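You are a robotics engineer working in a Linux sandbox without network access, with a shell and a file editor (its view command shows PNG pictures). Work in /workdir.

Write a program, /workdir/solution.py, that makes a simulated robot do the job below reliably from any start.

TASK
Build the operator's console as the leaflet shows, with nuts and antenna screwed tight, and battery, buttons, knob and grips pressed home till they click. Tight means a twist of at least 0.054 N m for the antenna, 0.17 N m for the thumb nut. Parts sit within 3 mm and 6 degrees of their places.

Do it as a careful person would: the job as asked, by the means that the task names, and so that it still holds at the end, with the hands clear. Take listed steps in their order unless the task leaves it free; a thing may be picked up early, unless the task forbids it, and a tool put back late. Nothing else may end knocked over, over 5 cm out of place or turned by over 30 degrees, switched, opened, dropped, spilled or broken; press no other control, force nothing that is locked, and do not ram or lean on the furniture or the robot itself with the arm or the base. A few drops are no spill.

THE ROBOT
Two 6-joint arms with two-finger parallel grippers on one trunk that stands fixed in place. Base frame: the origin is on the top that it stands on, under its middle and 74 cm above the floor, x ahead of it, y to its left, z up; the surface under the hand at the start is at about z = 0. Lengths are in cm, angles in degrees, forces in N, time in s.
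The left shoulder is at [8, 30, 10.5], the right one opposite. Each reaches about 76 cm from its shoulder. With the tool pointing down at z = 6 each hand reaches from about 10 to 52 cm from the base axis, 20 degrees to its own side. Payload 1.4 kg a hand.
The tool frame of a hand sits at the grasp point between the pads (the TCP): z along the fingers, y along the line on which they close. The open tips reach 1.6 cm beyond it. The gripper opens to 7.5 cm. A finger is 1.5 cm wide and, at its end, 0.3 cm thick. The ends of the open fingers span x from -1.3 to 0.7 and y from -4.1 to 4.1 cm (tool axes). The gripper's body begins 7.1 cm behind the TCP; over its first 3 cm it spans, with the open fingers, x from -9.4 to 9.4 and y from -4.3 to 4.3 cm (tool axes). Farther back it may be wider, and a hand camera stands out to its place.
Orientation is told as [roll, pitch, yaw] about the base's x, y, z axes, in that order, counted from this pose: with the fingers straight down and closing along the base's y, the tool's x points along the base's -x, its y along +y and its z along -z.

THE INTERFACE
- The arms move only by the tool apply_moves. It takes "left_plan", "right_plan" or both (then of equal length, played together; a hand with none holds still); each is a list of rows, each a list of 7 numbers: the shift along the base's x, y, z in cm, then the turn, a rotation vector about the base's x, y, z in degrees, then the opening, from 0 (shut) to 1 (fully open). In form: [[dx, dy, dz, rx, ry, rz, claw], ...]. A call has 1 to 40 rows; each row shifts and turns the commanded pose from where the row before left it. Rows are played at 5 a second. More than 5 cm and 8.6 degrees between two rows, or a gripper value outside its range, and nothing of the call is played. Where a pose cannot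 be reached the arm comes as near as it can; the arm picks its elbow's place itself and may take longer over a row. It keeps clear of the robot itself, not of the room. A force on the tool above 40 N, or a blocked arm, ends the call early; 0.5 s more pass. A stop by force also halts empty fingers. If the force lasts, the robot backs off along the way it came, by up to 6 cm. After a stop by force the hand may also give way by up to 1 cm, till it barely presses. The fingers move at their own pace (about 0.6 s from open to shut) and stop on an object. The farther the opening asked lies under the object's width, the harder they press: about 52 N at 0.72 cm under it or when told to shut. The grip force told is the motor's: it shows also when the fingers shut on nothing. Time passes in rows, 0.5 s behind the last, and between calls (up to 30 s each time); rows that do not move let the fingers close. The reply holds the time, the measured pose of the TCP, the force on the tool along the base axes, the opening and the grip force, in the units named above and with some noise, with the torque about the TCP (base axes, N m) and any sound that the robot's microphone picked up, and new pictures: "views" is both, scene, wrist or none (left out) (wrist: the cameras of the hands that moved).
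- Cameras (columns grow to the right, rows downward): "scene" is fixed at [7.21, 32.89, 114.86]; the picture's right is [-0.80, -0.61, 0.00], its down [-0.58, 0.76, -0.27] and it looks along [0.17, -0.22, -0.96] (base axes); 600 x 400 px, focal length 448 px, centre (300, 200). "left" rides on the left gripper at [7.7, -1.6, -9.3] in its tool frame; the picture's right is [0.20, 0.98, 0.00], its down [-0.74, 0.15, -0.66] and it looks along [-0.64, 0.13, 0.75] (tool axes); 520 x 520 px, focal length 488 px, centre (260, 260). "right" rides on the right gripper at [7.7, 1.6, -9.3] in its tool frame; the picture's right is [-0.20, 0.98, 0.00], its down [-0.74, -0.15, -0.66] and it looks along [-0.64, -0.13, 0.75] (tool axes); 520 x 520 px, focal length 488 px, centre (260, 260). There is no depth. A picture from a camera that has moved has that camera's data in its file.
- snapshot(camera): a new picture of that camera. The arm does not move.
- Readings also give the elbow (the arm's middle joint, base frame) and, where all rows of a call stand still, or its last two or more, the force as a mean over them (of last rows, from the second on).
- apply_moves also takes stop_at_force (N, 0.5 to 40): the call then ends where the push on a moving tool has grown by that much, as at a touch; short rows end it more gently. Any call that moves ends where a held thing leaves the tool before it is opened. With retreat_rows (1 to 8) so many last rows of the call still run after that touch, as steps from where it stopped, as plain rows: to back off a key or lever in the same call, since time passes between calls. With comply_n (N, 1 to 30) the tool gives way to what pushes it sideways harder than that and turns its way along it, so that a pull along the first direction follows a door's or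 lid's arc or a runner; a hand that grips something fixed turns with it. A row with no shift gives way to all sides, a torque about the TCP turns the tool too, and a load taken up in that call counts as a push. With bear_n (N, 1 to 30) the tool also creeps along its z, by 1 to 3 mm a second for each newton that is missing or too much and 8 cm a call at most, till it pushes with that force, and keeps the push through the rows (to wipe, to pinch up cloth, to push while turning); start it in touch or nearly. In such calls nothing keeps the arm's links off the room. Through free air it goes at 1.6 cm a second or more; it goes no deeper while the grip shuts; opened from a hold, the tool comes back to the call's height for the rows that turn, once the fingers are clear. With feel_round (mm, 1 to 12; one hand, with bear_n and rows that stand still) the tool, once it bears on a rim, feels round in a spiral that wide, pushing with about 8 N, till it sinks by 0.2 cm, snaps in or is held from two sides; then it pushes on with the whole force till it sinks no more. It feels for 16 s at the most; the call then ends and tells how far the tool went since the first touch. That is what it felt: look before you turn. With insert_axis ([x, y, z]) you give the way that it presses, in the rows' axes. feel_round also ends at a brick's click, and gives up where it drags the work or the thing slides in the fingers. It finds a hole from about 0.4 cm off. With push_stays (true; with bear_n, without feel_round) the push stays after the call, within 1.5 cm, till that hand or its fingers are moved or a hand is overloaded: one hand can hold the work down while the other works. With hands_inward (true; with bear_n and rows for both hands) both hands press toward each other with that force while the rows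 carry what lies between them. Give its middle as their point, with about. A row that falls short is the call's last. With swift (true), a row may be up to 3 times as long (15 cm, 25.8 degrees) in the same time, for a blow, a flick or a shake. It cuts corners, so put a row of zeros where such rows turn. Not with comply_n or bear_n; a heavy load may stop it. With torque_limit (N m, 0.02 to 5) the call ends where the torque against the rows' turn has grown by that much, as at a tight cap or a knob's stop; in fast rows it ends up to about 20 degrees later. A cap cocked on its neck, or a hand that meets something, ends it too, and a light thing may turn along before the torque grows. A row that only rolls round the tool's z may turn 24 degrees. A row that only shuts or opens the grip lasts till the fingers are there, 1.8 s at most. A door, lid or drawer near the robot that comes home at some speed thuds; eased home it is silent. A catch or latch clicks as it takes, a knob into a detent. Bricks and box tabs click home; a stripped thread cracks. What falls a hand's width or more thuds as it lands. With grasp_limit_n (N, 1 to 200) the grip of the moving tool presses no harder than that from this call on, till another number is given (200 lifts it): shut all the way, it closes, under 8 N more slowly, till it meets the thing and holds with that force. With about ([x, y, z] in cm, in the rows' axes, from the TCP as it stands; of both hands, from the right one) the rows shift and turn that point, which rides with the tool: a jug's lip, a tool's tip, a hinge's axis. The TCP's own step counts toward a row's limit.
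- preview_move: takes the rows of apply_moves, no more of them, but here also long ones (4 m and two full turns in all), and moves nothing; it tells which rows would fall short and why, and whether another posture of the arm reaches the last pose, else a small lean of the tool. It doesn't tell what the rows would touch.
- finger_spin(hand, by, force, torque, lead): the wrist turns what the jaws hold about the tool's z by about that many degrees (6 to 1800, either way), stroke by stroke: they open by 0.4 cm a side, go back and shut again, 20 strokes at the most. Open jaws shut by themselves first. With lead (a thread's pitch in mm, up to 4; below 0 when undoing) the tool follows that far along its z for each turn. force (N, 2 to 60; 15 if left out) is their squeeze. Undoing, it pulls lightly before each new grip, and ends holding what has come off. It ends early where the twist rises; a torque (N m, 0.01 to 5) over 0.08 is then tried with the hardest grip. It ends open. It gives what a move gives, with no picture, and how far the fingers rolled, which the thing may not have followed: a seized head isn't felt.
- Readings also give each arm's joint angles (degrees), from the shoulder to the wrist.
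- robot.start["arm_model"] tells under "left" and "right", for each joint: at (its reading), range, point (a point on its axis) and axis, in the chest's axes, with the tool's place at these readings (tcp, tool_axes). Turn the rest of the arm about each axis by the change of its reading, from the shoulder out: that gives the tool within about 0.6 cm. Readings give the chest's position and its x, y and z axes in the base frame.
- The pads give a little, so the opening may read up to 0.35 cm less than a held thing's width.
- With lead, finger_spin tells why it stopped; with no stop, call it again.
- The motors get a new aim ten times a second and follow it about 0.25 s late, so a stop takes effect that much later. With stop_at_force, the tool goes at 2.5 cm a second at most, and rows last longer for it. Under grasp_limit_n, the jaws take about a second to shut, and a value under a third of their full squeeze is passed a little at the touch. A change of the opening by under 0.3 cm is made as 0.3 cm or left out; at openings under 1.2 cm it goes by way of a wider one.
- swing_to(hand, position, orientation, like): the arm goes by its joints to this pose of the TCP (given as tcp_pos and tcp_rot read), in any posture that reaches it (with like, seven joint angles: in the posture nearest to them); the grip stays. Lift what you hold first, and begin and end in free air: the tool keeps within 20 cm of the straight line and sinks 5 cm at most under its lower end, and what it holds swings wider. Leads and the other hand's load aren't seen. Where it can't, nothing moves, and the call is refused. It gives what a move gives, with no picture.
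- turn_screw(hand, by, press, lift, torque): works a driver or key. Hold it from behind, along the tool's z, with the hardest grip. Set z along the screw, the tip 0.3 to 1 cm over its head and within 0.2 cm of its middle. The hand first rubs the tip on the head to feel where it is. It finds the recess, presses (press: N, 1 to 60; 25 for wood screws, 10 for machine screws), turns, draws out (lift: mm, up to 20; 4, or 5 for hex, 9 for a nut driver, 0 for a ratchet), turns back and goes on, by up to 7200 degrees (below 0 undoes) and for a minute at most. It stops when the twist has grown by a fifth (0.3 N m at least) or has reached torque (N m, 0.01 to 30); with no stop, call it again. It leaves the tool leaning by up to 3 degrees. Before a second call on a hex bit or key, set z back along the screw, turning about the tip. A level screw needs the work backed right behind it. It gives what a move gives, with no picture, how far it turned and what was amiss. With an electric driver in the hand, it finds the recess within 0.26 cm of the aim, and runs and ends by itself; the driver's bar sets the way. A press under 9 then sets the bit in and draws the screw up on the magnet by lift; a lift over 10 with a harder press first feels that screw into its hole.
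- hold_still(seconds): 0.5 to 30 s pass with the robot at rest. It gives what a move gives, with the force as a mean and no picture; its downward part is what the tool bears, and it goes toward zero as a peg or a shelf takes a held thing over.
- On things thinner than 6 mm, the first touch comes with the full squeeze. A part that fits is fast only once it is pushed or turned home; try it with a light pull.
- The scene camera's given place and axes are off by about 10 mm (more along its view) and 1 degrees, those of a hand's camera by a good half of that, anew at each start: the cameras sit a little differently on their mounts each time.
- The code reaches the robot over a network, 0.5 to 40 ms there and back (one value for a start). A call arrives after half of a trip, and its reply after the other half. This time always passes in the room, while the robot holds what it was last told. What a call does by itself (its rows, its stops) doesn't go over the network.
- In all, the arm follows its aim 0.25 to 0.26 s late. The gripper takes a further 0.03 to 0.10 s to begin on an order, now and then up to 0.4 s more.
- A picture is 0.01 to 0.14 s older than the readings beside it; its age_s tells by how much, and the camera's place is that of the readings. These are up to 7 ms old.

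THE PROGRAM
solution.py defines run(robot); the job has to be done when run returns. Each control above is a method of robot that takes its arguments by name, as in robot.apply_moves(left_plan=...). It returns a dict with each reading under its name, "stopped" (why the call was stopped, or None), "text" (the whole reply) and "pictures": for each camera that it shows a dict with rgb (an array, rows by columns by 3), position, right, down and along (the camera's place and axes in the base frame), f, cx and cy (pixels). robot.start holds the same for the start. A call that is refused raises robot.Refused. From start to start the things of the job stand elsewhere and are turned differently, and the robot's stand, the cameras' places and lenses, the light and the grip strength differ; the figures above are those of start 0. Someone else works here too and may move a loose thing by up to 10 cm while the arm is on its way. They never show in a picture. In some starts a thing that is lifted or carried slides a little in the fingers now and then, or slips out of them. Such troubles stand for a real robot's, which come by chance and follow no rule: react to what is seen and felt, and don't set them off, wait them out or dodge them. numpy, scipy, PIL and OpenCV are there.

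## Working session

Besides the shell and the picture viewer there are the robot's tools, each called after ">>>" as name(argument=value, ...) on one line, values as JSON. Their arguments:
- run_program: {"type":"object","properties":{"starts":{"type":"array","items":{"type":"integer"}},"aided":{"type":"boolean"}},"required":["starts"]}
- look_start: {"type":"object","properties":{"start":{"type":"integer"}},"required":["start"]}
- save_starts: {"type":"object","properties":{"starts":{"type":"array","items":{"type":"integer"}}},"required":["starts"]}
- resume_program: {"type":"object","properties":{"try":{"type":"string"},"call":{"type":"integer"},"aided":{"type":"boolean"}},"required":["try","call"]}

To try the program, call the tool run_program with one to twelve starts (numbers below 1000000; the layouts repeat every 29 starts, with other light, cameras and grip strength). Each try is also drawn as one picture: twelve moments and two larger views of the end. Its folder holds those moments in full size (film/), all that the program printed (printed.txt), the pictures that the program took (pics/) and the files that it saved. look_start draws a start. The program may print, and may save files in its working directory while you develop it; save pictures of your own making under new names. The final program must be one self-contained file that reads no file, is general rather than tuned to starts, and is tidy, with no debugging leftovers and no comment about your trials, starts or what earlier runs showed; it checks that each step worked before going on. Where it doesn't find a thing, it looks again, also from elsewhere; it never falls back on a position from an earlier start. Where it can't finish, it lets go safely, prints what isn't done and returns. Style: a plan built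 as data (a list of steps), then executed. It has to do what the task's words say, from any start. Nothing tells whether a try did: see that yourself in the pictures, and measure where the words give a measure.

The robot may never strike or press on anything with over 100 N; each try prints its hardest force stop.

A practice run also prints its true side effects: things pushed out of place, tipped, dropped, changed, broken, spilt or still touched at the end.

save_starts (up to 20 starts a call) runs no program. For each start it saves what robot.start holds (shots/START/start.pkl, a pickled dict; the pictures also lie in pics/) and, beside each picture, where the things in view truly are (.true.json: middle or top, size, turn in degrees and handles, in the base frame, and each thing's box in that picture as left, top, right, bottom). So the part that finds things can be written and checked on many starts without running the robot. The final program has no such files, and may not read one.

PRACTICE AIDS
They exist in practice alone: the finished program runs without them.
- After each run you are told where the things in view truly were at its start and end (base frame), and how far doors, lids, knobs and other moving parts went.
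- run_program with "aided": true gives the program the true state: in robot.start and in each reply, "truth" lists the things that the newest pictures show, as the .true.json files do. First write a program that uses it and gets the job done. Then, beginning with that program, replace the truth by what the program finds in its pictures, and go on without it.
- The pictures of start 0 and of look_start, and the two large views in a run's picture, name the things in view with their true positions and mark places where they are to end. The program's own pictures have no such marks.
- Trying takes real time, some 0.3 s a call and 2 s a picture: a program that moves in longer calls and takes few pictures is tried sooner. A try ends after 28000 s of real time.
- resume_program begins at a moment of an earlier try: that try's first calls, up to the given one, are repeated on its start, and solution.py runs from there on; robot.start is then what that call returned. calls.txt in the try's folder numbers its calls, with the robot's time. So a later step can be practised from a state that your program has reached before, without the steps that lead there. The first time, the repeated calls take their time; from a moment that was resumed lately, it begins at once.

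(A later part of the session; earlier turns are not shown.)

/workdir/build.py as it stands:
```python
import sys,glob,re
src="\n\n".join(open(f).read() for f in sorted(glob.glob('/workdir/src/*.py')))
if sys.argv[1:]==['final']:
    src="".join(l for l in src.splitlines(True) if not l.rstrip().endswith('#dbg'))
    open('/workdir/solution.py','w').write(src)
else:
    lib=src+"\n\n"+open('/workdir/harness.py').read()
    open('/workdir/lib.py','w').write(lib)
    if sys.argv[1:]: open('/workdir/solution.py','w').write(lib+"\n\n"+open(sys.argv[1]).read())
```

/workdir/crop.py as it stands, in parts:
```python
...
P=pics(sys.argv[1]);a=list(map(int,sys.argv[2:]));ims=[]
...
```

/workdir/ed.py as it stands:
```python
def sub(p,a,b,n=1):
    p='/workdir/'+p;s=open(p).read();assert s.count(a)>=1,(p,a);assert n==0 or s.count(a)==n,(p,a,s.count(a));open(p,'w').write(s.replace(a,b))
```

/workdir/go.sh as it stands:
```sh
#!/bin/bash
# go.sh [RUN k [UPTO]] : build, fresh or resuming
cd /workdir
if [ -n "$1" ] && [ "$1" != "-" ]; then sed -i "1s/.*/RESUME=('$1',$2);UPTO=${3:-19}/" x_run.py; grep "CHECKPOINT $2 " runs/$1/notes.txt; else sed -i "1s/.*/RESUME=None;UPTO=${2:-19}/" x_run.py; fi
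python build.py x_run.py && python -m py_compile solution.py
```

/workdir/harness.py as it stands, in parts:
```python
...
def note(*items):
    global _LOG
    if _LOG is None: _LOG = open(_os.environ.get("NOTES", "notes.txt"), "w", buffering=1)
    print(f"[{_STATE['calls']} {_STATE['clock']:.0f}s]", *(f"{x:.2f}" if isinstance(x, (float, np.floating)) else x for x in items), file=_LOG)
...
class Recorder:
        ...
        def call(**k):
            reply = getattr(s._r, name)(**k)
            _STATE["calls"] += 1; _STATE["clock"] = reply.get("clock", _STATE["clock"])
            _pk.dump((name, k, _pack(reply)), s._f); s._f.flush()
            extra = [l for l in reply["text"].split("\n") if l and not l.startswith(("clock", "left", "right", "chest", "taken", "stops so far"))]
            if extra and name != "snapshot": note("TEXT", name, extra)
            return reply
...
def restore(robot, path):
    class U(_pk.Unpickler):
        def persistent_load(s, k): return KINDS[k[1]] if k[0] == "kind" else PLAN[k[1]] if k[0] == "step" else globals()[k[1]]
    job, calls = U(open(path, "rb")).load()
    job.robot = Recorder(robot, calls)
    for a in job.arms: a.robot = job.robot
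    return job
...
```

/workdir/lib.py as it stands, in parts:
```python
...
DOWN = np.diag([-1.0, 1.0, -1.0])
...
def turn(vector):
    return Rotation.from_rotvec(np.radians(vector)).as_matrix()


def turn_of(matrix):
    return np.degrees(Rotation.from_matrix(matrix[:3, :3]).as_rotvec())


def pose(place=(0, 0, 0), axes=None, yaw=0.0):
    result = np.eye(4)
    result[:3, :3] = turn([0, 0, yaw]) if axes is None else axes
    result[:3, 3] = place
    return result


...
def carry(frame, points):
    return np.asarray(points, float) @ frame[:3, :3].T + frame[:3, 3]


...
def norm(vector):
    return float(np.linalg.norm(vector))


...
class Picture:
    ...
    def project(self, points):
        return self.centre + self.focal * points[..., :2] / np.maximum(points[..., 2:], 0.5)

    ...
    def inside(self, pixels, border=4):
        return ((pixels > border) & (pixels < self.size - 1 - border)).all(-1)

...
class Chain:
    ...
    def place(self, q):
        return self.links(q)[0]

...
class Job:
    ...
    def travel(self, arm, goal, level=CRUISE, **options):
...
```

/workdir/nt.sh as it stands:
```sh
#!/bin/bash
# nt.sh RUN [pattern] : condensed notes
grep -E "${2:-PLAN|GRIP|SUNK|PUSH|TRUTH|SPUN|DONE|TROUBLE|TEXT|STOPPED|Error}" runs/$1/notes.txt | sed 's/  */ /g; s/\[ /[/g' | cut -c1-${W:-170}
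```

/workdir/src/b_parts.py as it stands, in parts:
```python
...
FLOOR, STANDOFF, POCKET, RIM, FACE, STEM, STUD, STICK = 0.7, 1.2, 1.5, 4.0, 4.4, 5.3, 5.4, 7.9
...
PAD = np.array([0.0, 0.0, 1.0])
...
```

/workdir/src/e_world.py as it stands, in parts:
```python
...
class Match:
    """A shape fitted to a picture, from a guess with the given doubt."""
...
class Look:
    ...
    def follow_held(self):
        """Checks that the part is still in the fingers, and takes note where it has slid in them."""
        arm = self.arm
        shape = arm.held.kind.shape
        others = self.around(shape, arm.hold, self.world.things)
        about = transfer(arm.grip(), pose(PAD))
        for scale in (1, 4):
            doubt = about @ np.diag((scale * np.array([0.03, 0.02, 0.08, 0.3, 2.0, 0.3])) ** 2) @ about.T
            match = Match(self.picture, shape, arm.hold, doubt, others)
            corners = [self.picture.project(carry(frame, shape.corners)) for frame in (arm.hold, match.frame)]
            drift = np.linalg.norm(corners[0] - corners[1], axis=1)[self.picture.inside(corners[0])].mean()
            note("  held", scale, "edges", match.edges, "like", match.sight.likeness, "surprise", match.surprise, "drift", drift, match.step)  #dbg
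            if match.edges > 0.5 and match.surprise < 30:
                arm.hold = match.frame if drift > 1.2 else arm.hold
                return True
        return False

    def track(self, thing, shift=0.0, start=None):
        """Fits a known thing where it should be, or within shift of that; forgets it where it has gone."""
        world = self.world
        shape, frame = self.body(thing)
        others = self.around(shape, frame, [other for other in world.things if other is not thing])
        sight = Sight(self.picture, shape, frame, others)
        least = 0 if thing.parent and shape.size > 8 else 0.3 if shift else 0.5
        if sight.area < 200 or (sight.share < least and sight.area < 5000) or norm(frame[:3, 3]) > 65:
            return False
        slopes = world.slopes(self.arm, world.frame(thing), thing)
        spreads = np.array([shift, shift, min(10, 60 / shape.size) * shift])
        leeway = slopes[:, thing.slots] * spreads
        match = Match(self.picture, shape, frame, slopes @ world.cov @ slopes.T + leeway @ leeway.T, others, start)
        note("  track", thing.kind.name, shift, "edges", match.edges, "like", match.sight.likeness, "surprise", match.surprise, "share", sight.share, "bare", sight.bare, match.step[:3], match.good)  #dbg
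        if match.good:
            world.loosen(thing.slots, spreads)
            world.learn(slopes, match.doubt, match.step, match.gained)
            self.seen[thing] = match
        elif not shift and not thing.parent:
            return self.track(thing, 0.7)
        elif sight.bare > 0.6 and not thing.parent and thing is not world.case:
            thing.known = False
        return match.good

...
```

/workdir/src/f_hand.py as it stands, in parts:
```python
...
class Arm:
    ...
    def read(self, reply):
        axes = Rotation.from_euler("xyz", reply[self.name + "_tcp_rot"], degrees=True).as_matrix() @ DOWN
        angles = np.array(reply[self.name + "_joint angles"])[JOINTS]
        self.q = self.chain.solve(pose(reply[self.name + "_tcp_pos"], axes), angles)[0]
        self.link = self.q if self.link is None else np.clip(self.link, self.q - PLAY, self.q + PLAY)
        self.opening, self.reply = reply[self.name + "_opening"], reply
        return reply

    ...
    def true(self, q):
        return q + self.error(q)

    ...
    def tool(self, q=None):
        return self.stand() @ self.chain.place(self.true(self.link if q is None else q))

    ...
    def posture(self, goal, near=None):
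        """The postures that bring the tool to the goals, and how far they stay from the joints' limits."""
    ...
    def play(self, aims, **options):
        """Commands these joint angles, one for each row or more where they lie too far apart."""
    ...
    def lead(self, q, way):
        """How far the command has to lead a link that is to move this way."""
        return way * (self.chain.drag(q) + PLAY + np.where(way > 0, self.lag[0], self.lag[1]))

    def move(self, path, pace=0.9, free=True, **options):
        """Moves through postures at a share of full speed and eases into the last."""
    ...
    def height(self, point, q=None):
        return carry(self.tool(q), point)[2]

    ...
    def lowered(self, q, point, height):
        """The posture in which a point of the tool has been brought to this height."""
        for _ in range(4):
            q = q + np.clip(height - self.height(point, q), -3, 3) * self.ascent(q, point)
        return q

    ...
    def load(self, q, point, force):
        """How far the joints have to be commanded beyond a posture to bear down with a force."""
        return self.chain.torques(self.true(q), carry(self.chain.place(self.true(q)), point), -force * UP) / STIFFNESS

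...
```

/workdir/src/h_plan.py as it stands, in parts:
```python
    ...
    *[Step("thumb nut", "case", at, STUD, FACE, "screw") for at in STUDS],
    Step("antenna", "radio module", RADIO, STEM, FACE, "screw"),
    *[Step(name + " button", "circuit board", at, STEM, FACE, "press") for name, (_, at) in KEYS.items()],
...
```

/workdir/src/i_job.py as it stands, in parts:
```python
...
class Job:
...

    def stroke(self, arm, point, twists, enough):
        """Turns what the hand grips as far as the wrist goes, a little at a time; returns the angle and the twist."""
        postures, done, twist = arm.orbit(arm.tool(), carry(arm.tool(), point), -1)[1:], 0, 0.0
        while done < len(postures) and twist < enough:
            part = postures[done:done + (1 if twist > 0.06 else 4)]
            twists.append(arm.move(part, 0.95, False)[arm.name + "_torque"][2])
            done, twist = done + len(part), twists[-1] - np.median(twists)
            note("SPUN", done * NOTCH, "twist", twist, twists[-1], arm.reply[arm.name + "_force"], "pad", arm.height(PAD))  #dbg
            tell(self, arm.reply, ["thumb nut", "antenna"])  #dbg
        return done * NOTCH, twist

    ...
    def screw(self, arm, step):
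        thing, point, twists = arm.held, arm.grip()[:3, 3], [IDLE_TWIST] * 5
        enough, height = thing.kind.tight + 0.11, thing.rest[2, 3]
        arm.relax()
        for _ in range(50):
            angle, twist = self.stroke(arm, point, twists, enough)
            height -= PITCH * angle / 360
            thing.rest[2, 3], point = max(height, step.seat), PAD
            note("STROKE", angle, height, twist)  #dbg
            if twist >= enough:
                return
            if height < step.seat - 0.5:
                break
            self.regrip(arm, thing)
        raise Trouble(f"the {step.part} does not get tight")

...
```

```bash
cd /workdir; grep -E " held |home" runs/019_start0/notes.txt | awk -F'[][ ]' '$2>=654 && $2<=740' | sed 's/  */ /g; s/\[ /[/g' | cut -c1-140 | head -50; cat crop.py | head -30; python crop.py 019_start0 654 340 380 740 780 1 660 340 380 740 780 1 694 340 380 740 780 1 709 340 380 740 780 1
```

```text
[655 1063s] held 1 edges 0.75 like 0.37 surprise 1.23 drift 0.54 [0.05 0.03 -0.09 -0.72 0.24 -0.01]
[655 1063s] home 4.72 over 1.58 tilt 2.50
[657 1064s] held 1 edges 0.74 like 0.33 surprise 1.76 drift 0.65 [0.04 0.01 -0.07 -1.19 0.73 -0.03]
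[657 1064s] home 2.68 over 0.78 tilt 0.21
[659 1066s] held 1 edges 0.68 like 0.31 surprise 1.46 drift 0.70 [0.01 0.01 -0.03 -1.19 0.87 0. ]
[659 1066s] home 0.83 over 0.48 tilt 0.76
[660 1069s] held 1 edges 0.50 like 0.29 surprise 1.43 drift 0.72 [0.01 0.01 -0.04 -1.16 0.82 -0. ]
[660 1069s] held 4 edges 0.27 like 0.30 surprise 16.68 drift 21.68 [-0.11 -0.36 -0.71 -2.65 3.94 -0.06]
[661 1071s] held 1 edges 0.78 like 0.30 surprise 0.49 drift 0.29 [0.05 0.02 -0.07 -0.08 -0.39 0. ]
[669 1090s] home 14.76 over 6.38 tilt 13.65
[671 1092s] home 6.14 over 0.56 tilt 0.15
[677 1100s] home 0.31 over 0.47 tilt 0.80
[680 1108s] held 1 edges 0.60 like 0.44 surprise 1.78 drift 0.57 [-0.02 0.05 -0.08 -0.51 0.74 -0.01]
[680 1108s] home 4.55 over 1.60 tilt 4.41
[682 1109s] held 1 edges 0.60 like 0.46 surprise 1.23 drift 0.44 [-0.01 0.04 -0.06 -0.38 0.65 -0.01]
[682 1109s] home 1.39 over 0.79 tilt 0.28
[683 1111s] held 1 edges 0.53 like 0.44 surprise 1.18 drift 0.38 [-0.01 0.05 -0.06 -0.02 0.55 -0.05]
[684 1113s] home 5.23 over 0.72 tilt 0.24
[686 1114s] held 1 edges 0.58 like 0.47 surprise 1.25 drift 0.42 [-0.01 0.06 -0.08 -0.35 0.59 -0.04]
[686 1114s] home 1.73 over 0.52 tilt 0.30
[693 1123s] held 1 edges 0.59 like 0.45 surprise 1.12 drift 0.41 [-0.01 0.04 -0.07 -0.52 0.67 -0.03]
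[693 1123s] home 0.41 over 0.52 tilt 0.55
[694 1126s] held 1 edges 0.43 like 0.40 surprise 0.88 drift 0.45 [-0.01 0.05 -0.07 0.33 0.26 0.01]
[694 1126s] held 4 edges 0.16 like 0.44 surprise 2.70 drift 11.99 [-0.02 -0.08 -0.49 -0.68 0.34 0.05]
[695 1132s] held 1 edges 0.80 like 0.40 surprise 2.36 drift 0.76 [-0.01 0.12 -0.15 0.81 0.08 -0.01]
[702 1142s] home 22.85 over 6.37 tilt 13.33
[704 1144s] home 1.45 over 0.59 tilt 0.27
[706 1146s] home 0.61 over 0.54 tilt 0.33
[709 1155s] held 1 edges 0.47 like 0.47 surprise 1.41 drift 0.53 [-0.02 -0.03 0.02 -0.25 0.75 0. ]
[709 1155s] held 4 edges 0.20 like 0.51 surprise 12.99 drift 22.78 [-0.01 -0.16 -0.74 8.59 -3.37 0.09]
[710 1161s] held 1 edges 0.79 like 0.40 surprise 1.01 drift 0.46 [-0.01 0.07 -0.1 -0.26 0.29 0. ]
[717 1171s] home 17.44 over 6.13 tilt 13.28
[719 1173s] home 1.14 over 0.61 tilt 0.28
[722 1176s] home 0.60 over 0.38 tilt 0.64
[726 1182s] held 1 edges 0.59 like 0.35 surprise 0.73 drift 0.62 [-0.02 0.04 -0.06 -0.2 0.13 0.03]
[726 1182s] home 10.88 over 1.93 tilt 4.27
[728 1184s] held 1 edges 0.52 like 0.34 surprise 2.74 drift 1.41 [-0.03 0.04 -0.04 0.65 -0.51 -0.03]
[728 1184s] home 0.59 over 0.56 tilt 1.03
[729 1186s] held 1 edges 0.53 like 0.29 surprise 0.38 drift 0.45 [0.01 0.01 0.01 1.14 -0.41 -0.06]
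[730 1187s] home 7.48 over 0.86 tilt 0.90
[732 1188s] held 1 edges 0.70 like 0.31 surprise 0.23 drift 0.37 [-0. 0.02 -0.02 0.6 -0.28 -0.04]
[732 1188s] home 1.62 over 0.81 tilt 0.45
[735 1192s] held 1 edges 0.67 like 0.31 surprise 0.27 drift 0.41 [0. 0.02 -0.03 0.95 -0.26 -0.06]
[735 1192s] home 0.30 over 0.61 tilt 0.67
[736 1194s] held 1 edges 0.29 like 0.28 surprise 1.36 drift 0.86 [-0.02 -0.1 0.1 -0.66 0.24 0.01]
[736 1194s] held 4 edges 0.16 like 0.28 surprise 1.43 drift 6.42 [0.01 0.01 -0.23 5.64 -1.78 -0.1 ]
[737 1197s] held 1 edges 0.83 like 0.41 surprise 0.65 drift 0.52 [0.01 0.05 -0.07 0.08 0.15 -0.04]
# crop.py RUN call x0 y0 x1 y1 scale [call x0...]: raw crops side by side -> tmp/c.png
import sys,pickle,cv2,numpy as np
def pics(run):
    f=open(f'/workdir/runs/{run}/log.pkl','rb');n=0;out={}
    while True:
        try: name,k,r=pickle.load(f)
        except EOFError: return out
        for c,p in r['pictures'].items():
            if c!='scene': out[n]=p['png']
        n+=1
P=pics(sys.argv[1]);a=list(map(int,sys.argv[2:]));ims=[]
for i in range(0,len(a),6):
    n,x0,y0,x1,y1,s=a[i:i+6];im=cv2.imdecode(P[n],1)[y0:y1,x0:x1]
    im=(255*np.clip(im/200,0,1)**0.6).astype(np.uint8);ims.append(cv2.resize(im,None,fx=s,fy=s,interpolation=cv2.INTER_CUBIC))
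h=max(i.shape[0] for i in ims);cv2.imwrite('/workdir/tmp/c.png',np.hstack([np.pad(i,((0,h-i.shape[0]),(0,4),(0,0))) for i in ims]))Traceback (most recent call last):
  File "/workdir/crop.py", line 13, in <module>
    n,x0,y0,x1,y1,s=a[i:i+6];im=cv2.imdecode(P[n],1)[y0:y1,x0:x1]
                                             ~^^^
KeyError: 654
```

```bash
cd /workdir; sed -i "s#f=open(f'/workdir/runs/{run}/log.pkl','rb');n=0;out={}#f=open(f'/workdir/runs/{run}/log.pkl','rb');n=int(open(f'/workdir/runs/{run}/notes.txt').read(12)[1:].split()[0]);out={}#" crop.py
cat > lk.py <<'E'
# lk.py RUN half call... : raw (top) and overlay (bottom) crops round the fingertips -> tmp/c.png
import sys,pickle,cv2,numpy as np
run=sys.argv[1];h=int(sys.argv[2]);calls=list(map(int,sys.argv[3:]))
f=open(f'/workdir/runs/{run}/log.pkl','rb');n=int(open(f'/workdir/runs/{run}/notes.txt').read(12)[1:].split()[0]);P={}
while True:
    try: name,k,r=pickle.load(f)
    except EOFError: break
    for c,p in r['pictures'].items():
        if c!='scene' and n in calls: P[n]=p['png']
    n+=1
cols=[];S=min(400,1500//len(calls))
for n in calls:
    y0,y1,x0,x1=max(0,245-h),min(476,245+h),max(0,260-h),260+h
    im=cv2.imdecode(P[n],1)[y0:y1,x0:x1];im=(255*np.clip(im/200,0,1)**0.6).astype(np.uint8)
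    ov=cv2.imread(f'/workdir/runs/{run}/looks/{n:04d}.jpg');ov=np.zeros_like(im) if ov is None else ov[2*y0:2*y1,2*x0:2*x1]
    col=np.vstack([cv2.resize(i,(S,S*(y1-y0)//(x1-x0)),interpolation=cv2.INTER_AREA if i.shape[1]>S else cv2.INTER_CUBIC) for i in (im,ov)]);cv2.putText(col,str(n),(4,16),0,.55,(255,255,0),1);cols.append(col)
cv2.imwrite('/workdir/tmp/c.png',np.hstack(cols))
E
python lk.py 019_start0 80 654 660 694 736
```

```text
(no output)
```

View /workdir/tmp/c.png

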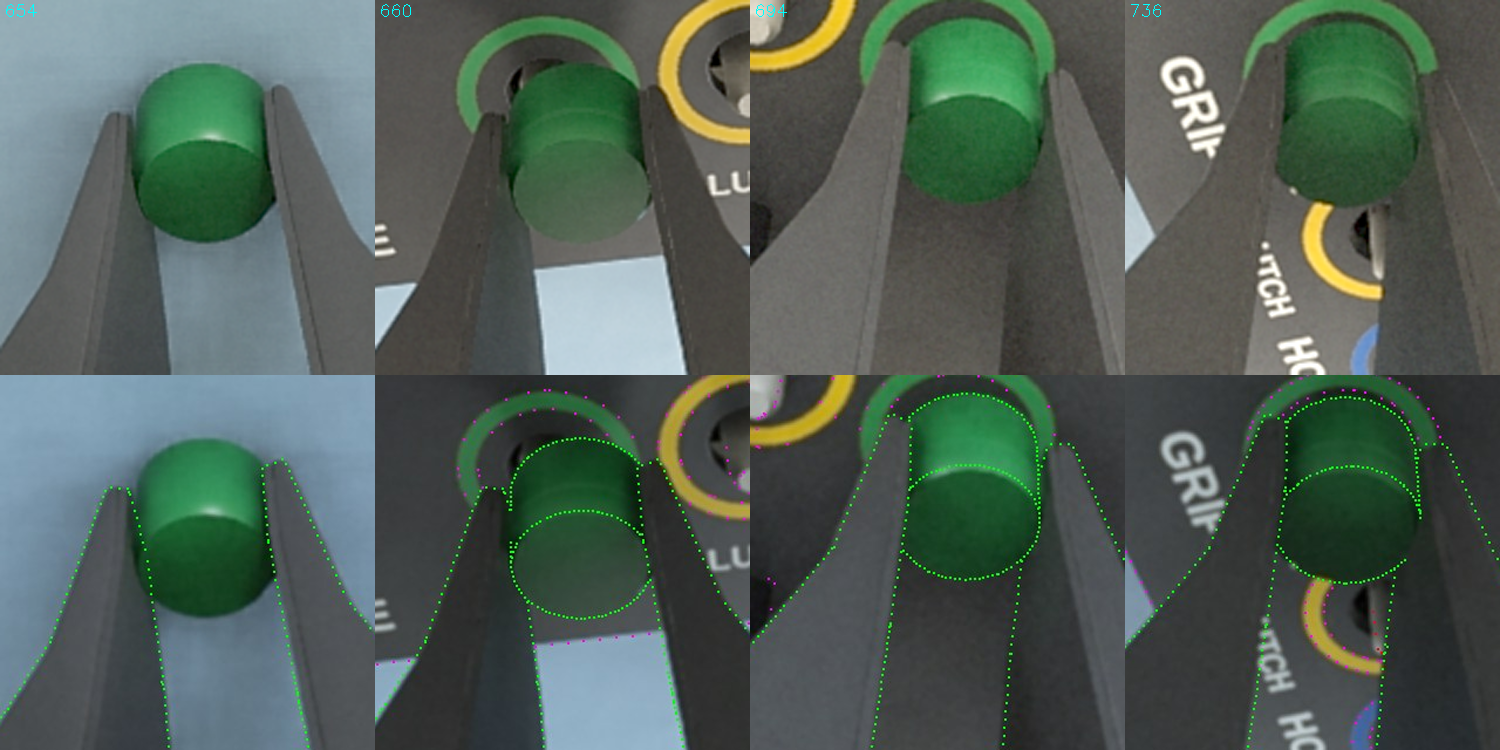

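```bash
cd /workdir; python - <<'E'
from ed import sub
p='src/e_world.py';s=open(p).read()
a=s.index("        for scale in (1, 4):\n            doubt = about");b=s.index("    def track(self")
s=s[:a]+'''        match = None
        for scale in (1, 4):
            doubt = about @ np.diag((scale * np.array([0.03, 0.02, 0.08, 0.3, 2.0, 0.3])) ** 2) @ about.T
            wider = Match(self.picture, shape, arm.hold, doubt, others)
            note("  held", scale, "edges", wider.edges, "like", wider.sight.likeness, "surprise", wider.surprise, wider.step)  #dbg
            if not match or (wider.edges > match.edges + 0.12 and wider.surprise < 30):
                match = wider
            if match.edges > 0.75:
                break
        corners = [self.picture.project(carry(frame, shape.corners)) for frame in (arm.hold, match.frame)]
        drift = np.linalg.norm(corners[0] - corners[1], axis=1)[self.picture.inside(corners[0])].mean()
        if match.edges > 0.5 and drift > 1.2:
            note("SLID", shape.size, drift, match.step)  #dbg
            arm.hold = match.frame
        return match.edges > 0.2 and arm.opening > 0.5

'''+s[b:]
open(p,'w').write(s)
sub('src/h_plan.py','RADIO, STEM, FACE, "screw")','RADIO, STEM, 4.5, "screw")')
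p='src/i_job.py'
sub(p,"def stroke(self, arm, point, twists, enough):","def stroke(self, arm, point, twists, enough, pace):")
sub(p,"(1 if twist > 0.06 else 4)","(1 if twist > 0.05 else pace)")
sub(p,"self.stroke(arm, point, twists, enough)","self.stroke(arm, point, twists, enough, 4 if height > step.seat + 0.17 else 2)")
E
./go.sh 019_start0 9 19; grep -n " 104[34]\." runs/019_start0/calls.txt
```

```text
[644 1044s] CHECKPOINT 9 call 644
644:644 1044.3 s apply_moves
```

>>> resume_program(try="019_start0", call=644, aided=true)

```text
start 0: the program ran to its end; ended at 1176 s after 98 calls; force stops 1, the hardest at 40 N; side effects: none; picture: runs/020_start0/film.png
truly, at the start (base frame, cm): circuit board middle [48.1, -9.4, 2.1], turned -73.0 degrees; face panel middle [47.7, 41.0, 1.0], turned -90.0 degrees; radio module middle [17.2, -5.1, 2.3], turned 30.0 degrees; joystick module middle [48.4, 11.2, 3.6], turned 26.0 degrees; dust boot middle [30.9, 40.1, 1.0], turned 146.0 degrees; joystick module middle [26.7, -15.0, 3.6], turned -139.0 degrees; dust boot middle [24.0, -35.3, 1.0], turned -17.0 degrees; battery middle [45.8, 3.3, 1.2], turned 7.0 degrees; antenna middle [39.6, -35.9, 3.1], turned -120.0 degrees; ball grip middle [31.5, 55.7, 1.4], turned -33.0 degrees; thumb nut middle [13.8, 39.5, 0.8], turned -20.0 degrees; ball grip middle [18.8, -29.1, 1.4], turned -98.0 degrees; thumb nut middle [15.3, 4.2, 0.8], turned -105.0 degrees; green button middle [45.6, -41.1, 0.7], turned -24.0 degrees; yellow button middle [15.1, 34.9, 0.7], turned -12.0 degrees; blue button middle [53.6, 8.9, 0.7], turned 172.0 degrees
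truly, at the end (base frame, cm): circuit board middle [31.7, 8.0, 3.3], turned -90.0 degrees; face panel middle [31.7, 8.0, 5.0], turned -90.0 degrees; joystick module middle [27.7, 16.0, 4.3], turned 0.0 degrees; dust boot middle [30.9, 40.1, 1.0], turned 146.0 degrees; joystick module middle [27.7, 0.0, 4.3], turned 90.0 degrees; dust boot middle [24.0, -35.3, 1.0], turned -17.0 degrees; antenna middle [36.1, 0.2, 7.6], turned -48.0 degrees; thumb nut middle [32.3, -2.8, 5.1], turned 41.0 degrees; ball grip middle [18.8, -29.1, 1.4], turned -98.0 degrees; thumb nut middle [32.4, 18.8, 5.1], turned -14.0 degrees; green button middle [27.4, 12.1, 5.3], turned 80.0 degrees; yellow button middle [15.1, 34.9, 0.7], turned -12.0 degrees; blue button middle [53.6, 8.9, 0.7], turned 172.0 degrees; white button middle [25.3, 37.3, 0.7], turned -151.0 degrees; dial knob middle [24.6, 28.8, 0.9], turned 161.0 degrees; stop button middle [37.9, -26.2, 1.2], turned 1.0 degrees
FAILED step 10
cpu 10
```

```bash
cd /workdir; W=190 ./nt.sh 020_start0 "TROUBLE|TEXT|STOPPED|PLAN|DONE|SUNK|PUSH|GAUGE|GRIP|TRUTH|SLID" | head -70
```

```text
[644 0s] PLAN green button 7.59 right [45.18 -41.36] lean [-0. -0.] None
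[653 1057s] GRIP green button right opening 1.66 pad in part [0.02 -0.01 0.99] off [-0.01 -0.01 0.01 0.26 -0.19 -0.99]
[659 1067s] SUNK green button [0, 0.55, 0] below entry 0.18 [-0.27 0.36 0.72 -0.64 0.37 0.55]
[659 1067s] TRUTH green button [27.6 11.6 6. ] 81.00 tilt 1 foot [5.2, 6.7]
[684 1099s] SUNK green button [0, 0, 0] below entry 0.60 [-0.01 0.04 0.3 0.41 -0.48 -0.25]
[684 1099s] TRUTH green button [27.4 12. 5.4] 80.00 tilt 0 foot [4.7, 6.1]
[685 1100s] TEXT apply_moves ['heard: snap']
[685 1100s] PUSH 8 [0.06 -0.08 -0.01 -0.41 -0.88 -120.25] [0.1, 3.2, 16.2]
[685 1100s] TRUTH green button [27.4 12.1 5.2] 80.00 tilt 0 foot [4.5, 6.0]
[688 1104s] GAUGE green button edges 0.79 like 0.60 surprise 3.46 share 1.00 [-0.07 -0.04 0.31 -2.68 1.86 0.01]
[688 1104s] TRUTH green button [27.4 12.1 5.3] 80.00 tilt 0 foot [4.6, 6.0]
[688 1104s] DONE green button
[688 1104s] PLAN yellow button 13.63 left [14.06 34.75] lean [-45. -0.] [33. 48.]
[729 1162s] TEXT apply_moves ['stopped in row 1 (left hand): the force on the tool passed its limit at 40 N (the readings are from after the stop); the commanded pose is now the measured one
[729 1162s] STOPPED []
[730 1163s] TROUBLE stopped in row 1 (left hand): the force on the tool passed its limit at 40 N (the readings are from after the stop); the commanded pose is now the measured one
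[732 1166s] PLAN yellow button 13.59 left [14.05 34.75] lean [-45. -0.] [33. 48.]
[733 1168s] STOPPED ["row 3 (row 3: the arm would meet the robot's body; short by 0.7 cm and 7.0 degrees)"]
[734 1169s] TROUBLE the arm cannot get there
[734 1169s] PLAN yellow button 13.59 left [14.05 34.75] lean [-45. -0.] [33. 48.]
[735 1170s] STOPPED ["row 1 (row 1: the arm would meet the robot's body; short by 0.5 cm and 3.0 degrees)"]
[736 1171s] TROUBLE the arm cannot get there
[736 1171s] PLAN yellow button 13.59 left [14.05 34.75] lean [-45. -0.] [33. 48.]
[737 1172s] STOPPED ["row 1 (row 1: the arm would meet the robot's body; short by 0.6 cm and 2.0 degrees)"]
[738 1173s] TROUBLE the arm cannot get there
[738 1173s] PLAN yellow button 13.59 left [14.05 34.75] lean [-45. -0.] [33. 48.]
[739 1174s] STOPPED ["row 1 (row 1: the arm would meet the robot's body; short by 0.6 cm and 2.0 degrees)"]
[740 1174s] TROUBLE the arm cannot get there
[740 1174s] PLAN yellow button 13.59 left [14.05 34.75] lean [-45. -0.] [33. 48.]
[741 1175s] STOPPED ["row 1 (row 1: the arm would meet the robot's body; short by 0.5 cm and 2.0 degrees)"]
[742 1176s] TROUBLE the arm cannot get there
```

```bash
cd /workdir; awk -F'[][ ]' '$2>=689 && $2<=733' runs/020_start0/notes.txt | grep -E "home|settle|LOOK|trim" | sed 's/  */ /g; s/\[ /[/g' | cut -c1-100 | paste - - | head -40; python - <<'E'
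import pickle,numpy as np
f=open('/workdir/runs/020_start0/log.pkl','rb');n=644
while 1:
    try: a,k,r=pickle.load(f)
    except EOFError: break
    if 720<=n<=736 and 'left_force' in r: print(n,a,r['left_joint angles'],r['left_force'],r['left_tcp_pos'],r['left_tcp_rot'])
    n+=1
E
python sheet.py 020_start0 0.6 2>&1 | tail -1; cat sheet.py; ls runs/020_start0/looks | tail -12 | tr '\n' ' '; ls runs/020_start0/film
```

```text
[690 1113s] LOOK left [14.54 35.71 8.04] seen ['yellow button', 'white button']	[690 1113s] home 14.92 over 6.33 tilt 23.85
[692 1115s] LOOK left [14.5 35.52 2.94] seen ['yellow button']	[692 1115s] home 1.55 over 1.24 tilt 0.70
[693 1116s] trim [-0.86 -1.28 0. ]	[694 1118s] trim [-0.74 -1.21 0. ]
[695 1120s] trim [0.56 0.39 0. ]	[696 1120s] LOOK left [14.38 35.39 3.15] seen ['yellow button']
[696 1120s] home 0.37 over 1.46 tilt 1.22	[697 1121s] trim [0.33 0.32 0. ]
[698 1121s] LOOK left [14.36 35.36 3.04] seen ['yellow button']	[698 1121s] home 0.61 over 1.35 tilt 0.94
[699 1122s] trim [0.36 0.52 0. ]	[700 1122s] LOOK left [14.36 35.35 3.01] seen ['yellow button']
[700 1122s] home 0.67 over 1.32 tilt 0.85	[701 1123s] trim [0.41 0.74 0. ]
[702 1125s] trim [0.47 0.83 0. ]	[703 1126s] trim [0.49 0.96 0. ]
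[704 1128s] trim [0.33 0.87 0. ]	[705 1129s] trim [0.34 0.9 0. ]
[706 1131s] trim [0.52 1.48 0. ]	[708 1132s] LOOK left [14.41 35.26 3.08] seen ['yellow button']
[708 1132s] home 1.54 over 1.38 tilt 1.02	[709 1134s] trim [0.16 1.66 -0. ]
[710 1135s] trim [-0.17 2.06 -0. ]	[711 1136s] trim [-0.46 2.15 -0. ]
[712 1138s] trim [-0.35 2.09 -0. ]	[713 1140s] trim [-0.48 2.1 -0. ]
[714 1141s] trim [-0.48 2.2 -0. ]	[716 1143s] LOOK left [14.42 35.2 3.09] seen ['yellow button']
[716 1143s] home 2.13 over 1.40 tilt 1.10	[717 1144s] trim [-0.06 2.18 -0. ]
[718 1145s] trim [-0.22 2.01 -0. ]	[719 1147s] trim [-0.15 2.16 -0. ]
[720 1148s] trim [-0.05 2.06 -0. ]	[721 1150s] trim [-0.04 2.07 -0. ]
[722 1152s] trim [-0.11 1.89 -0. ]	[724 1153s] LOOK left [14.37 35.21 3.03] seen ['yellow button']
[725 1155s] settle 1.24	[726 1157s] settle 1.30
[727 1159s] settle 1.41	[728 1161s] settle 1.51
[728 1161s] LOOK left [14.37 35.25 3.16] seen ['yellow button']	[732 1166s] LOOK left [14.12 34.15 9.55] seen ['dial knob', 'yellow button']
720 apply_moves [-48.8, 21.3, 0.0, 128.9, 73.4, 85.2, 7.4] [0.5, 0.4, 6.8] [13.62, 35.72, 2.5] [2.3, 43.7, 59.0]
721 apply_moves [-48.7, 21.2, 0.0, 128.9, 73.4, 85.2, 7.4] [-0.5, 0.1, 6.8] [13.62, 35.72, 2.51] [2.3, 43.7, 59.0]
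722 apply_moves [-48.8, 21.2, 0.0, 128.9, 73.4, 85.2, 7.3] [1.1, -0.7, 4.6] [13.61, 35.75, 2.51] [2.2, 43.7, 58.9]
723 apply_moves [-48.9, 21.2, 0.0, 128.9, 73.4, 85.3, 7.2] [0.5, -1.8, 5.5] [13.57, 35.77, 2.51] [2.2, 43.7, 58.9]
725 apply_moves [-48.8, 21.6, 0.0, 128.9, 73.3, 85.3, 7.2] [0.8, 1.6, 19.6] [13.55, 35.74, 2.41] [2.2, 43.9, 58.8]
726 apply_moves [-48.9, 22.4, 0.0, 128.7, 73.8, 85.2, 7.0] [1.0, 4.6, 23.1] [13.47, 35.65, 2.5] [2.2, 45.1, 58.7]
727 apply_moves [-48.9, 23.0, 0.0, 128.3, 74.4, 85.1, 6.8] [-0.2, 6.0, 26.6] [13.49, 35.65, 2.61] [2.1, 45.8, 58.7]
728 apply_moves [-49.0, 23.7, 0.0, 127.7, 75.0, 85.0, 6.6] [0.7, 6.1, 27.6] [13.54, 35.68, 2.69] [2.0, 46.7, 58.7]
729 apply_moves [-49.0, 23.8, 0.0, 127.0, 76.6, 83.3, 6.1] [4.6, 0.9, 5.1] [13.97, 35.46, 3.25] [0.0, 47.7, 58.1]
730 swing_to [-48.9, 23.8, 0.0, 126.9, 76.7, 83.0, 6.1] [0.7, 0.1, 1.1] [14.02, 35.39, 3.3] [-0.3, 47.8, 58.0]
731 apply_moves [-48.9, 23.8, 0.0, 126.9, 76.8, 82.9, 6.1] [-0.1, -0.1, -0.6] [14.03, 35.38, 3.32] [-0.4, 47.9, 58.0]
732 apply_moves [-48.9, 1.8, 0.0, 127.1, 85.7, 82.8, 5.9] [2.2, 2.3, 0.2] [13.5, 34.79, 9.04] [-3.1, 35.1, 56.1]
733 apply_moves [-48.9, 4.0, 0.0, 127.4, 85.8, 82.8, 5.9] [1.5, 1.6, 0.4] [13.39, 34.59, 8.8] [-2.7, 37.6, 56.3]
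734 swing_to [-48.9, 4.0, 0.0, 127.4, 85.8, 82.8, 5.9] [0.3, 0.5, -0.2] [13.4, 34.58, 8.78] [-2.7, 37.7, 56.3]
735 apply_moves [-48.8, 1.7, 0.0, 127.6, 85.9, 82.7, 5.9] [1.7, 1.3, 0.4] [13.32, 34.53, 9.04] [-3.1, 35.7, 56.0]
736 swing_to [-48.8, 1.8, 0.0, 127.7, 85.9, 82.7, 5.9] [0.5, 1.0, -0.6] [13.31, 34.52, 9.02] [-3.1, 35.8, 56.0]
ZeroDivisionError: integer modulo by zero
import sys,cv2,numpy as np,glob
# sheet.py RUN n1 n2 ... : overlay pictures side by side
run=sys.argv[1];ims=[]
sc=float(sys.argv[2])
for n in sys.argv[3:]:
    im=cv2.imread((f'/workdir/scratch/{run[2:]}' if run[:2]=='s/' else f'/workdir/runs/{run}')+f'/looks/{int(n):04d}.jpg');im=cv2.resize(im,None,fx=sc,fy=sc,interpolation=cv2.INTER_AREA);cv2.putText(im,n,(5,20),0,.7,(255,255,255),2);ims.append(im)
k=int(np.ceil(np.sqrt(len(ims)*1.3))) if len(ims)>3 else len(ims)
while len(ims)%k: ims.append(ims[0]*0)
cv2.imwrite('/workdir/tmp/s.png',np.vstack([np.hstack(ims[i:i+k]) for i in range(0,len(ims),k)]))
0684.jpg 0688.jpg 0690.jpg 0692.jpg 0696.jpg 0698.jpg 0700.jpg 0708.jpg 0716.jpg 0724.jpg 0728.jpg 0732.jpg 00_863s.png
01_910s.png
02_910s.png
03_959s.png
04_959s.png
05_1011s.png
06_1011s.png
07_1065s.png
08_1065s.png
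09_1122s.png
10_1122s.png
11_1176s.png
```

```bash
cd /workdir; python - <<'E'
import cv2,numpy as np
a=cv2.resize(cv2.imread('runs/020_start0/looks/0724.jpg'),None,fx=.62,fy=.62,interpolation=cv2.INTER_AREA)
b=cv2.imread('runs/020_start0/film/10_1122s.png');print(b.shape)
b=cv2.resize(b[b.shape[0]//2:,b.shape[1]//4:b.shape[1]*3//4],None,fx=2.5,fy=2.5,interpolation=cv2.INTER_CUBIC)
h=max(a.shape[0],b.shape[0]);cv2.imwrite('tmp/c.png',np.hstack([np.pad(i,((0,h-i.shape[0]),(0,4),(0,0))) for i in (a,b)]))
E
```

```text
(400, 640, 3)
```

View /workdir/tmp/c.png

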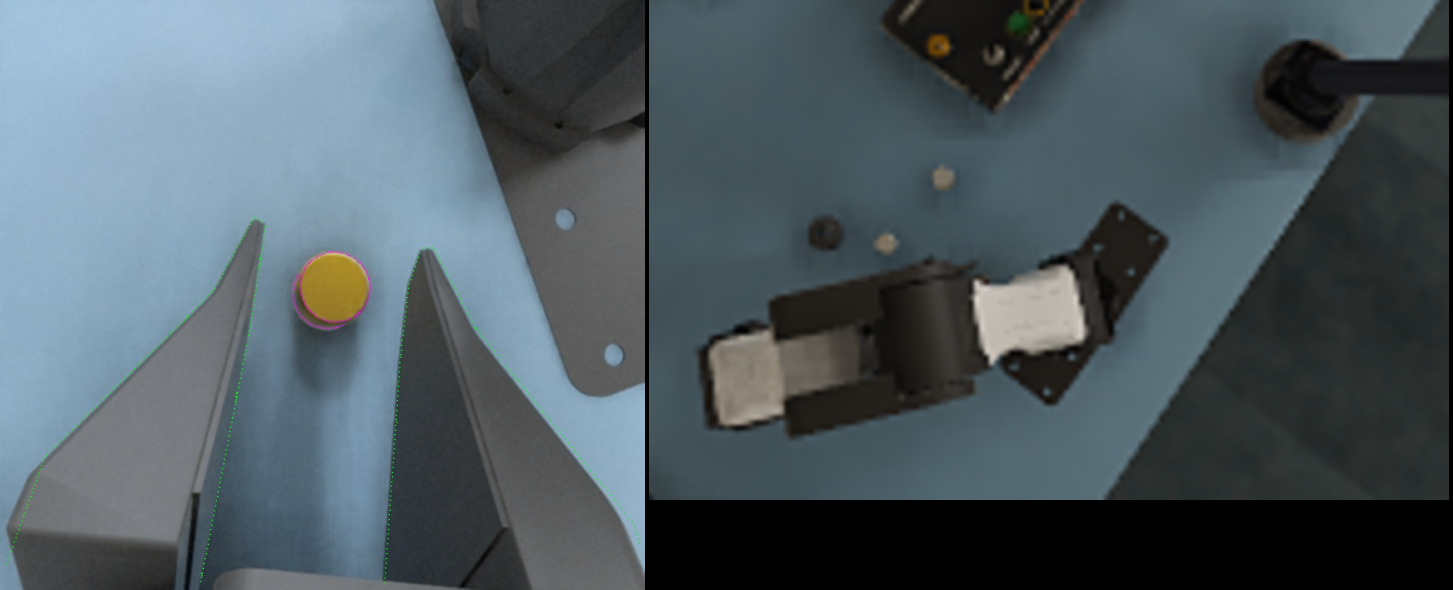

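```bash
cd /workdir; cat t27.py; python - <<'E'
import json,glob,numpy as np
for s in range(29):
    T={}
    for f in glob.glob(f'shots/{s}/**/*.true.json',recursive=True):
        d=json.load(open(f));d=d if isinstance(d,list) else d.get('things',d)
        for t in d: T[(t['name'],round(t['centre'][0]),round(t['centre'][1]))]=t
    near=sorted((round(float(min(np.hypot(t['centre'][0]-6,t['centre'][1]-y) for y in(30,-30))),1),k[0][:9],k[1:]) for k,t in T.items())
    print(s,len(T),[n for n in near if n[0]<12.5])
E
python -c "
import pickle;d=pickle.load(open('/workdir/shots/0/start.pkl','rb'));print(d['arm_model']['left']['point'],d['arm_model']['left']['at'],d['chest position'])"
```

```text
exec(open('/workdir/replay.py').read())
cases=pickle.load(open('/workdir/tmp/cases.pkl','rb'))
for s in map(int,sys.argv[1:]):
    r=R();r.start=pickle.load(open(f'/workdir/shots/{s}/start.pkl','rb'));job=Job(r);w=job.world
    c=cases[s];w.put(w.case,c);job.wall=c[1]+58;w.put(w.things[1],(c[0]+24.5,c[1],-90))
    for n,p,y in truths(s):
        ts=[t for t in w.things if t.kind.name==n]
        if any(t.known and norm(w.state[t.slots[:2]]-p[:2])<1 for t in ts): continue
        t=next((t for t in ts if not t.known),None)
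        if t: w.put(t,(*p[:2],y))
    out=[];t0=_tm.process_time();rng=np.random.default_rng(s)
    for st in PLAN:
        seat=w.frame(w.case)@pose([*st.place,st.seat]);txt=''
        if not w.loose(st.part):
            t=next(t for t in w.things if t.kind.name==st.part and not t.known);w.put(t,(20,[-12,12][s%2],0));txt='?'
        for k in range(3):
            P=min((Planner([job.room(a,t) for a in job.arms],t,seat,st) for t in w.loose(st.part)),key=lambda p:p.cost)
            lean=np.degrees(np.arcsin(-(P.grip.tool[:3,0])[2]))
            txt+=f'{P.grip.arm.name[0]}{lean:.0f}'+(f'({P.cost:.0f})' if P.cost>12+8*(P.relay is not None) else '')
            if P.relay is None: break
            txt+='>';w.put(P.thing,(*P.relay[:2,3],yaw_of(P.relay)))
        w.put(P.thing,(*st.place,0),rest=pose(UP*st.seat),parent=w.case);txt=txt.replace('-0','0');out+=[st.part[:4]+':'+txt]*('(' in txt or '>' in txt or st.part[0]=='f')
    print(s,f'{c[0]:.0f},{c[1]:.0f}',*out,f'{_tm.process_time()-t0:.0f}s',flush=True)
0 16 [(10.3, 'yellow bu', (15, 35)), (12.3, 'thumb nut', (14, 40))]
1 16 [(8.9, 'ball grip', (14, 27))]
2 16 []
3 16 []
4 16 []
5 16 []
6 16 [(10.4, 'thumb nut', (16, 32))]
7 16 [(11.2, 'green but', (13, -39))]
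8 16 []
9 16 []
10 16 [(12.3, 'thumb nut', (16, 24))]
11 16 [(9.1, 'dust boot', (12, -24)), (9.3, 'blue butt', (15, -33)), (11.1, 'joystick ', (16, 35))]
12 16 [(9.2, 'ball grip', (14, 26)), (10.3, 'joystick ', (16, 32))]
13 16 []
14 16 [(11.9, 'yellow bu', (18, 32))]
15 16 [(10.3, 'joystick ', (14, 23)), (12.0, 'ball grip', (13, 40))]
16 16 []
17 16 [(9.4, 'dust boot', (13, 24))]
18 16 [(12.0, 'battery', (17, 26))]
19 16 [(12.0, 'thumb nut', (13, -20))]
20 16 []
21 16 []
22 16 [(10.9, 'ball grip', (16, -27))]
23 16 []
24 16 [(9.7, 'joystick ', (15, 26))]
25 16 [(8.3, 'green but', (13, -26))]
26 16 [(11.1, 'battery', (17, 31)), (12.1, 'yellow bu', (12, 41))]
27 16 []
28 16 [(9.9, 'thumb nut', (15, 26))]
[[6.0, 30.0, -4.09], [8.0, 29.97, 0.0], [8.0, 29.97, 0.0], [19.22, 29.84, 23.9], [44.43, 29.53, 24.71], [48.3, 29.48, 17.27], [44.32, 29.49, 13.78]] [0.7, 25.15, 0.0, 76.76, 78.67, 89.25, 0.93] [-0.01, 0.01, 10.49]
```

```bash
cd /workdir; cat > x_guard.py <<'E'
def run(robot):
    import traceback,re
    job=restore(robot,'/workdir/runs/020_start0/ck10.pkl');arm=job.arms[0];out=[];rng=np.random.default_rng(0)
    arm.claw=0.5
    home=arm.posture(pose([30,30,12],DOWN))[0];job.travel(arm,home)
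    for n in range(420):
        az,yaw,lean,side,h=rng.uniform(-70,70),rng.uniform(-112,112),rng.uniform(0,48),rng.uniform(-20,20),rng.choice([1,1.5,2.5,4,7,10])
        op=rng.choice([1.7,3.6,5.2]);side*=rng.random()<.6
        R=turn([0,0,az])@turn([side,0,0])@turn([0,lean,0])@turn([0,0,yaw])@DOWN
        fr=[arm.chain.place(arm.aim)]+[pose(np.array([6,30,h])+turn([0,0,az])@[r,0,0],R)@pose(-PAD) for r in 16-0.4*np.arange(39)]
        rows=[[*map(float,b[:3,3]-a[:3,3]),*map(float,turn_of(b[:3,:3]@a[:3,:3].T)),float(op/7.5)] for a,b in zip(fr,fr[1:])]
        try: r=robot.preview_move(left_plan=rows)
        except robot.Refused as e: note('refused',e);continue
        out.append((az,yaw,lean,side,h,op,fr[1:],r['text']))
        if n<3: note(r['text'][:900])
    _pk.dump(out,open('guard.pkl','wb'))
    out=[]
    for rot,op in [((l,0),o) for l in (62,50,42) for o in (1.7,3.6,5.2)]+[((l,0),3.6) for l in (75,-55,-70)]+[((0,t),o) for t in (55,70,-70) for o in (1.7,5.2)]:
      try:
        if rot[0]: R=turn([0,0,90*np.sign(rot[0])])@turn([0,rot[0],0])@DOWN if rot[0]>0 else turn([0,0,-90])@turn([0,rot[0],0])@DOWN
        else: R=turn([-abs(rot[1]),0,0])@turn([0,0,0])@DOWN
        if rot[1]<0: continue
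        arm.claw=op/7.5
        q,m=arm.posture(pose([41,31,9],R)@pose(-PAD))
        if m<2: note('skip',rot,m);continue
        job.travel(arm,q,5)
        hs=[]
        for z in np.arange(8.5,-1,-.5):
            arm.play([arm.lowered(q,PAD,z)+arm.lead(q,np.eye(6)[1])]);hs.append(arm.height(PAD))
            if hs[-1]-z>1.3: break
        T=arm.tool();out.append((rot,op,T,hs));note('TOUCH',rot,op,arm.opening,'tcp z',T[2,3],'up in tool',T[2,:3],np.array(hs[-6:]),arm.reply['left_force'])
        arm.move([q],.4)
      except Exception as e: note('ERR',rot,repr(e))
    _pk.dump(out,open('touch.pkl','wb'))
E
python build.py x_guard.py; grep CHECKPOINT runs/020_start0/notes.txt
```

```text
[644 0s] CHECKPOINT 9 call 644
[688 1104s] CHECKPOINT 10 call 688
```

>>> resume_program(try="020_start0", call=688)

```text
start 0: the program ran to its end; ended at 1195 s after 516 calls; force stops 0; side effects: none; picture: runs/021_start0/film.png
truly, at the start (base frame, cm): circuit board middle [48.1, -9.4, 2.1], turned -73.0 degrees; face panel middle [47.7, 41.0, 1.0], turned -90.0 degrees; radio module middle [17.2, -5.1, 2.3], turned 30.0 degrees; joystick module middle [48.4, 11.2, 3.6], turned 26.0 degrees; dust boot middle [30.9, 40.1, 1.0], turned 146.0 degrees; joystick module middle [26.7, -15.0, 3.6], turned -139.0 degrees; dust boot middle [24.0, -35.3, 1.0], turned -17.0 degrees; battery middle [45.8, 3.3, 1.2], turned 7.0 degrees; antenna middle [39.6, -35.9, 3.1], turned -120.0 degrees; ball grip middle [31.5, 55.7, 1.4], turned -33.0 degrees; thumb nut middle [13.8, 39.5, 0.8], turned -20.0 degrees; ball grip middle [18.8, -29.1, 1.4], turned -98.0 degrees; thumb nut middle [15.3, 4.2, 0.8], turned -105.0 degrees; green button middle [45.6, -41.1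, 0.7], turned -24.0 degrees; yellow button middle [15.1, 34.9, 0.7], turned -12.0 degrees; blue button middle [53.6, 8.9, 0.7], turned 172.0 degrees
truly, at the end (base frame, cm): circuit board middle [31.7, 8.0, 3.3], turned -90.0 degrees; face panel middle [31.7, 8.0, 5.0], turned -90.0 degrees; joystick module middle [27.7, 16.0, 4.3], turned 0.0 degrees; dust boot middle [30.9, 40.1, 1.0], turned 146.0 degrees; joystick module middle [27.7, 0.0, 4.3], turned 90.0 degrees; dust boot middle [24.0, -35.3, 1.0], turned -17.0 degrees; antenna middle [36.1, 0.2, 7.6], turned -48.0 degrees; ball grip middle [31.5, 55.7, 1.4], turned -33.0 degrees; thumb nut middle [32.3, -2.8, 5.1], turned 41.0 degrees; ball grip middle [18.8, -29.1, 1.4], turned -98.0 degrees; thumb nut middle [32.4, 18.8, 5.1], turned -14.0 degrees; green button middle [27.4, 12.1, 5.3], turned 80.0 degrees; blue button middle [53.6, 8.9, 0.7], turned 172.0 degrees; white button middle [25.3, 37.3, 0.7], turned -151.0 degrees; dial knob middle [24.6, 28.8, 0.9], turned 161.0 degrees; stop button middle [37.9, -26.2, 1.2], turned 1.0 degrees
```

```bash
cd /workdir; grep -E "TOUCH|skip|ERR|refused" runs/021_start0/notes.txt | sed 's/  */ /g; s/\[ /[/g' | cut -c1-170 | head -24; head -12 runs/021_start0/notes.txt | tail -9 | cut -c1-420
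```

```text
[690 1112s] skip (62, 0) -5.32299715409755
[690 1112s] skip (62, 0) -5.32299715409755
[690 1112s] skip (62, 0) -5.32299715409755
[704 1131s] TOUCH (50, 0) 1.70 1.74 tcp z 4.86 up in tool [0.81 0.15 -0.57] [4.77 4.28 4.1 4.09 4.16 4.29] [-1.9, 0.7, 10.3]
[718 1142s] TOUCH (50, 0) 3.60 3.55 tcp z 4.90 up in tool [0.81 0.14 -0.57] [5.26 4.76 4.3 4.25 4.29 4.33] [-3.2, 0.2, 8.7]
[732 1153s] TOUCH (50, 0) 5.20 5.14 tcp z 4.98 up in tool [0.81 0.13 -0.57] [5.19 4.73 4.39 4.34 4.33 4.4 ] [-3.8, 0.3, 8.3]
[749 1166s] TOUCH (42, 0) 1.70 1.74 tcp z 3.67 up in tool [0.72 0.19 -0.67] [3.75 3.08 2.98 2.97 2.98 3. ] [-2.2, 0.2, 8.5]
[766 1179s] TOUCH (42, 0) 3.60 3.53 tcp z 3.72 up in tool [0.72 0.18 -0.67] [3.72 3.08 3.01 2.99 3.02 3.05] [-3.0, 0.5, 10.2]
[783 1193s] TOUCH (42, 0) 5.20 5.12 tcp z 3.92 up in tool [0.72 0.18 -0.66] [3.64 3.35 3.23 3.21 3.26 3.26] [-2.8, 0.3, 10.3]
[784 1195s] skip (75, 0) -18.815725411418043
[784 1195s] skip (-55, 0) -5.871001421273959
[784 1195s] skip (-70, 0) -26.337753791539086
[784 1195s] skip (0, 55) -6.231782012444114
[784 1195s] skip (0, 55) -6.231782012444114
[784 1195s] skip (0, 70) -22.78563997003988
[784 1195s] skip (0, 70) -22.78563997003988
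[690 1112s] left hand would fall short: row 24, 25, 26, 27, 28, 29, 30, 31, 32, 33, 34, 35, 36, 37, 38, 39 (row 24: the arm would meet the robot's body; short by 0.3 cm and 0.0 degrees; no clear posture reaches the last pose from here)
[690 1112s] left hand would fall short: row 18, 19, 20, 21, 22, 23, 24, 25, 26, 27, 28, 29, 30, 31, 32, 33, 34, 35, 36, 37, 38, 39 (row 18: the arm would meet the robot's body; short by 0.4 cm and 0.0 degrees; no clear posture reaches the last pose from here)
[690 1112s] skip (62, 0) -5.32299715409755
[690 1112s] skip (62, 0) -5.32299715409755
[690 1112s] skip (62, 0) -5.32299715409755
[691 1121s]     late [-0.03 -0.25 -0.77 -0.14  0.97  0.48] way [-1  1 -1  1 -1  1]
[704 1131s] TOUCH (50, 0) 1.70 1.74 tcp z 4.86 up in tool [ 0.81  0.15 -0.57] [4.77 4.28 4.1  4.09 4.16 4.29] [-1.9, 0.7, 10.3]
[705 1132s]     late [ 0.    0.51  0.78  0.32 -0.04  0.03] way [ 1 -1  1 -1  1  1]
[706 1133s]     late [ 0.    0.08  0.4  -0.    0.   -0.  ] way [ 1 -1  1 -1  0  0]
```

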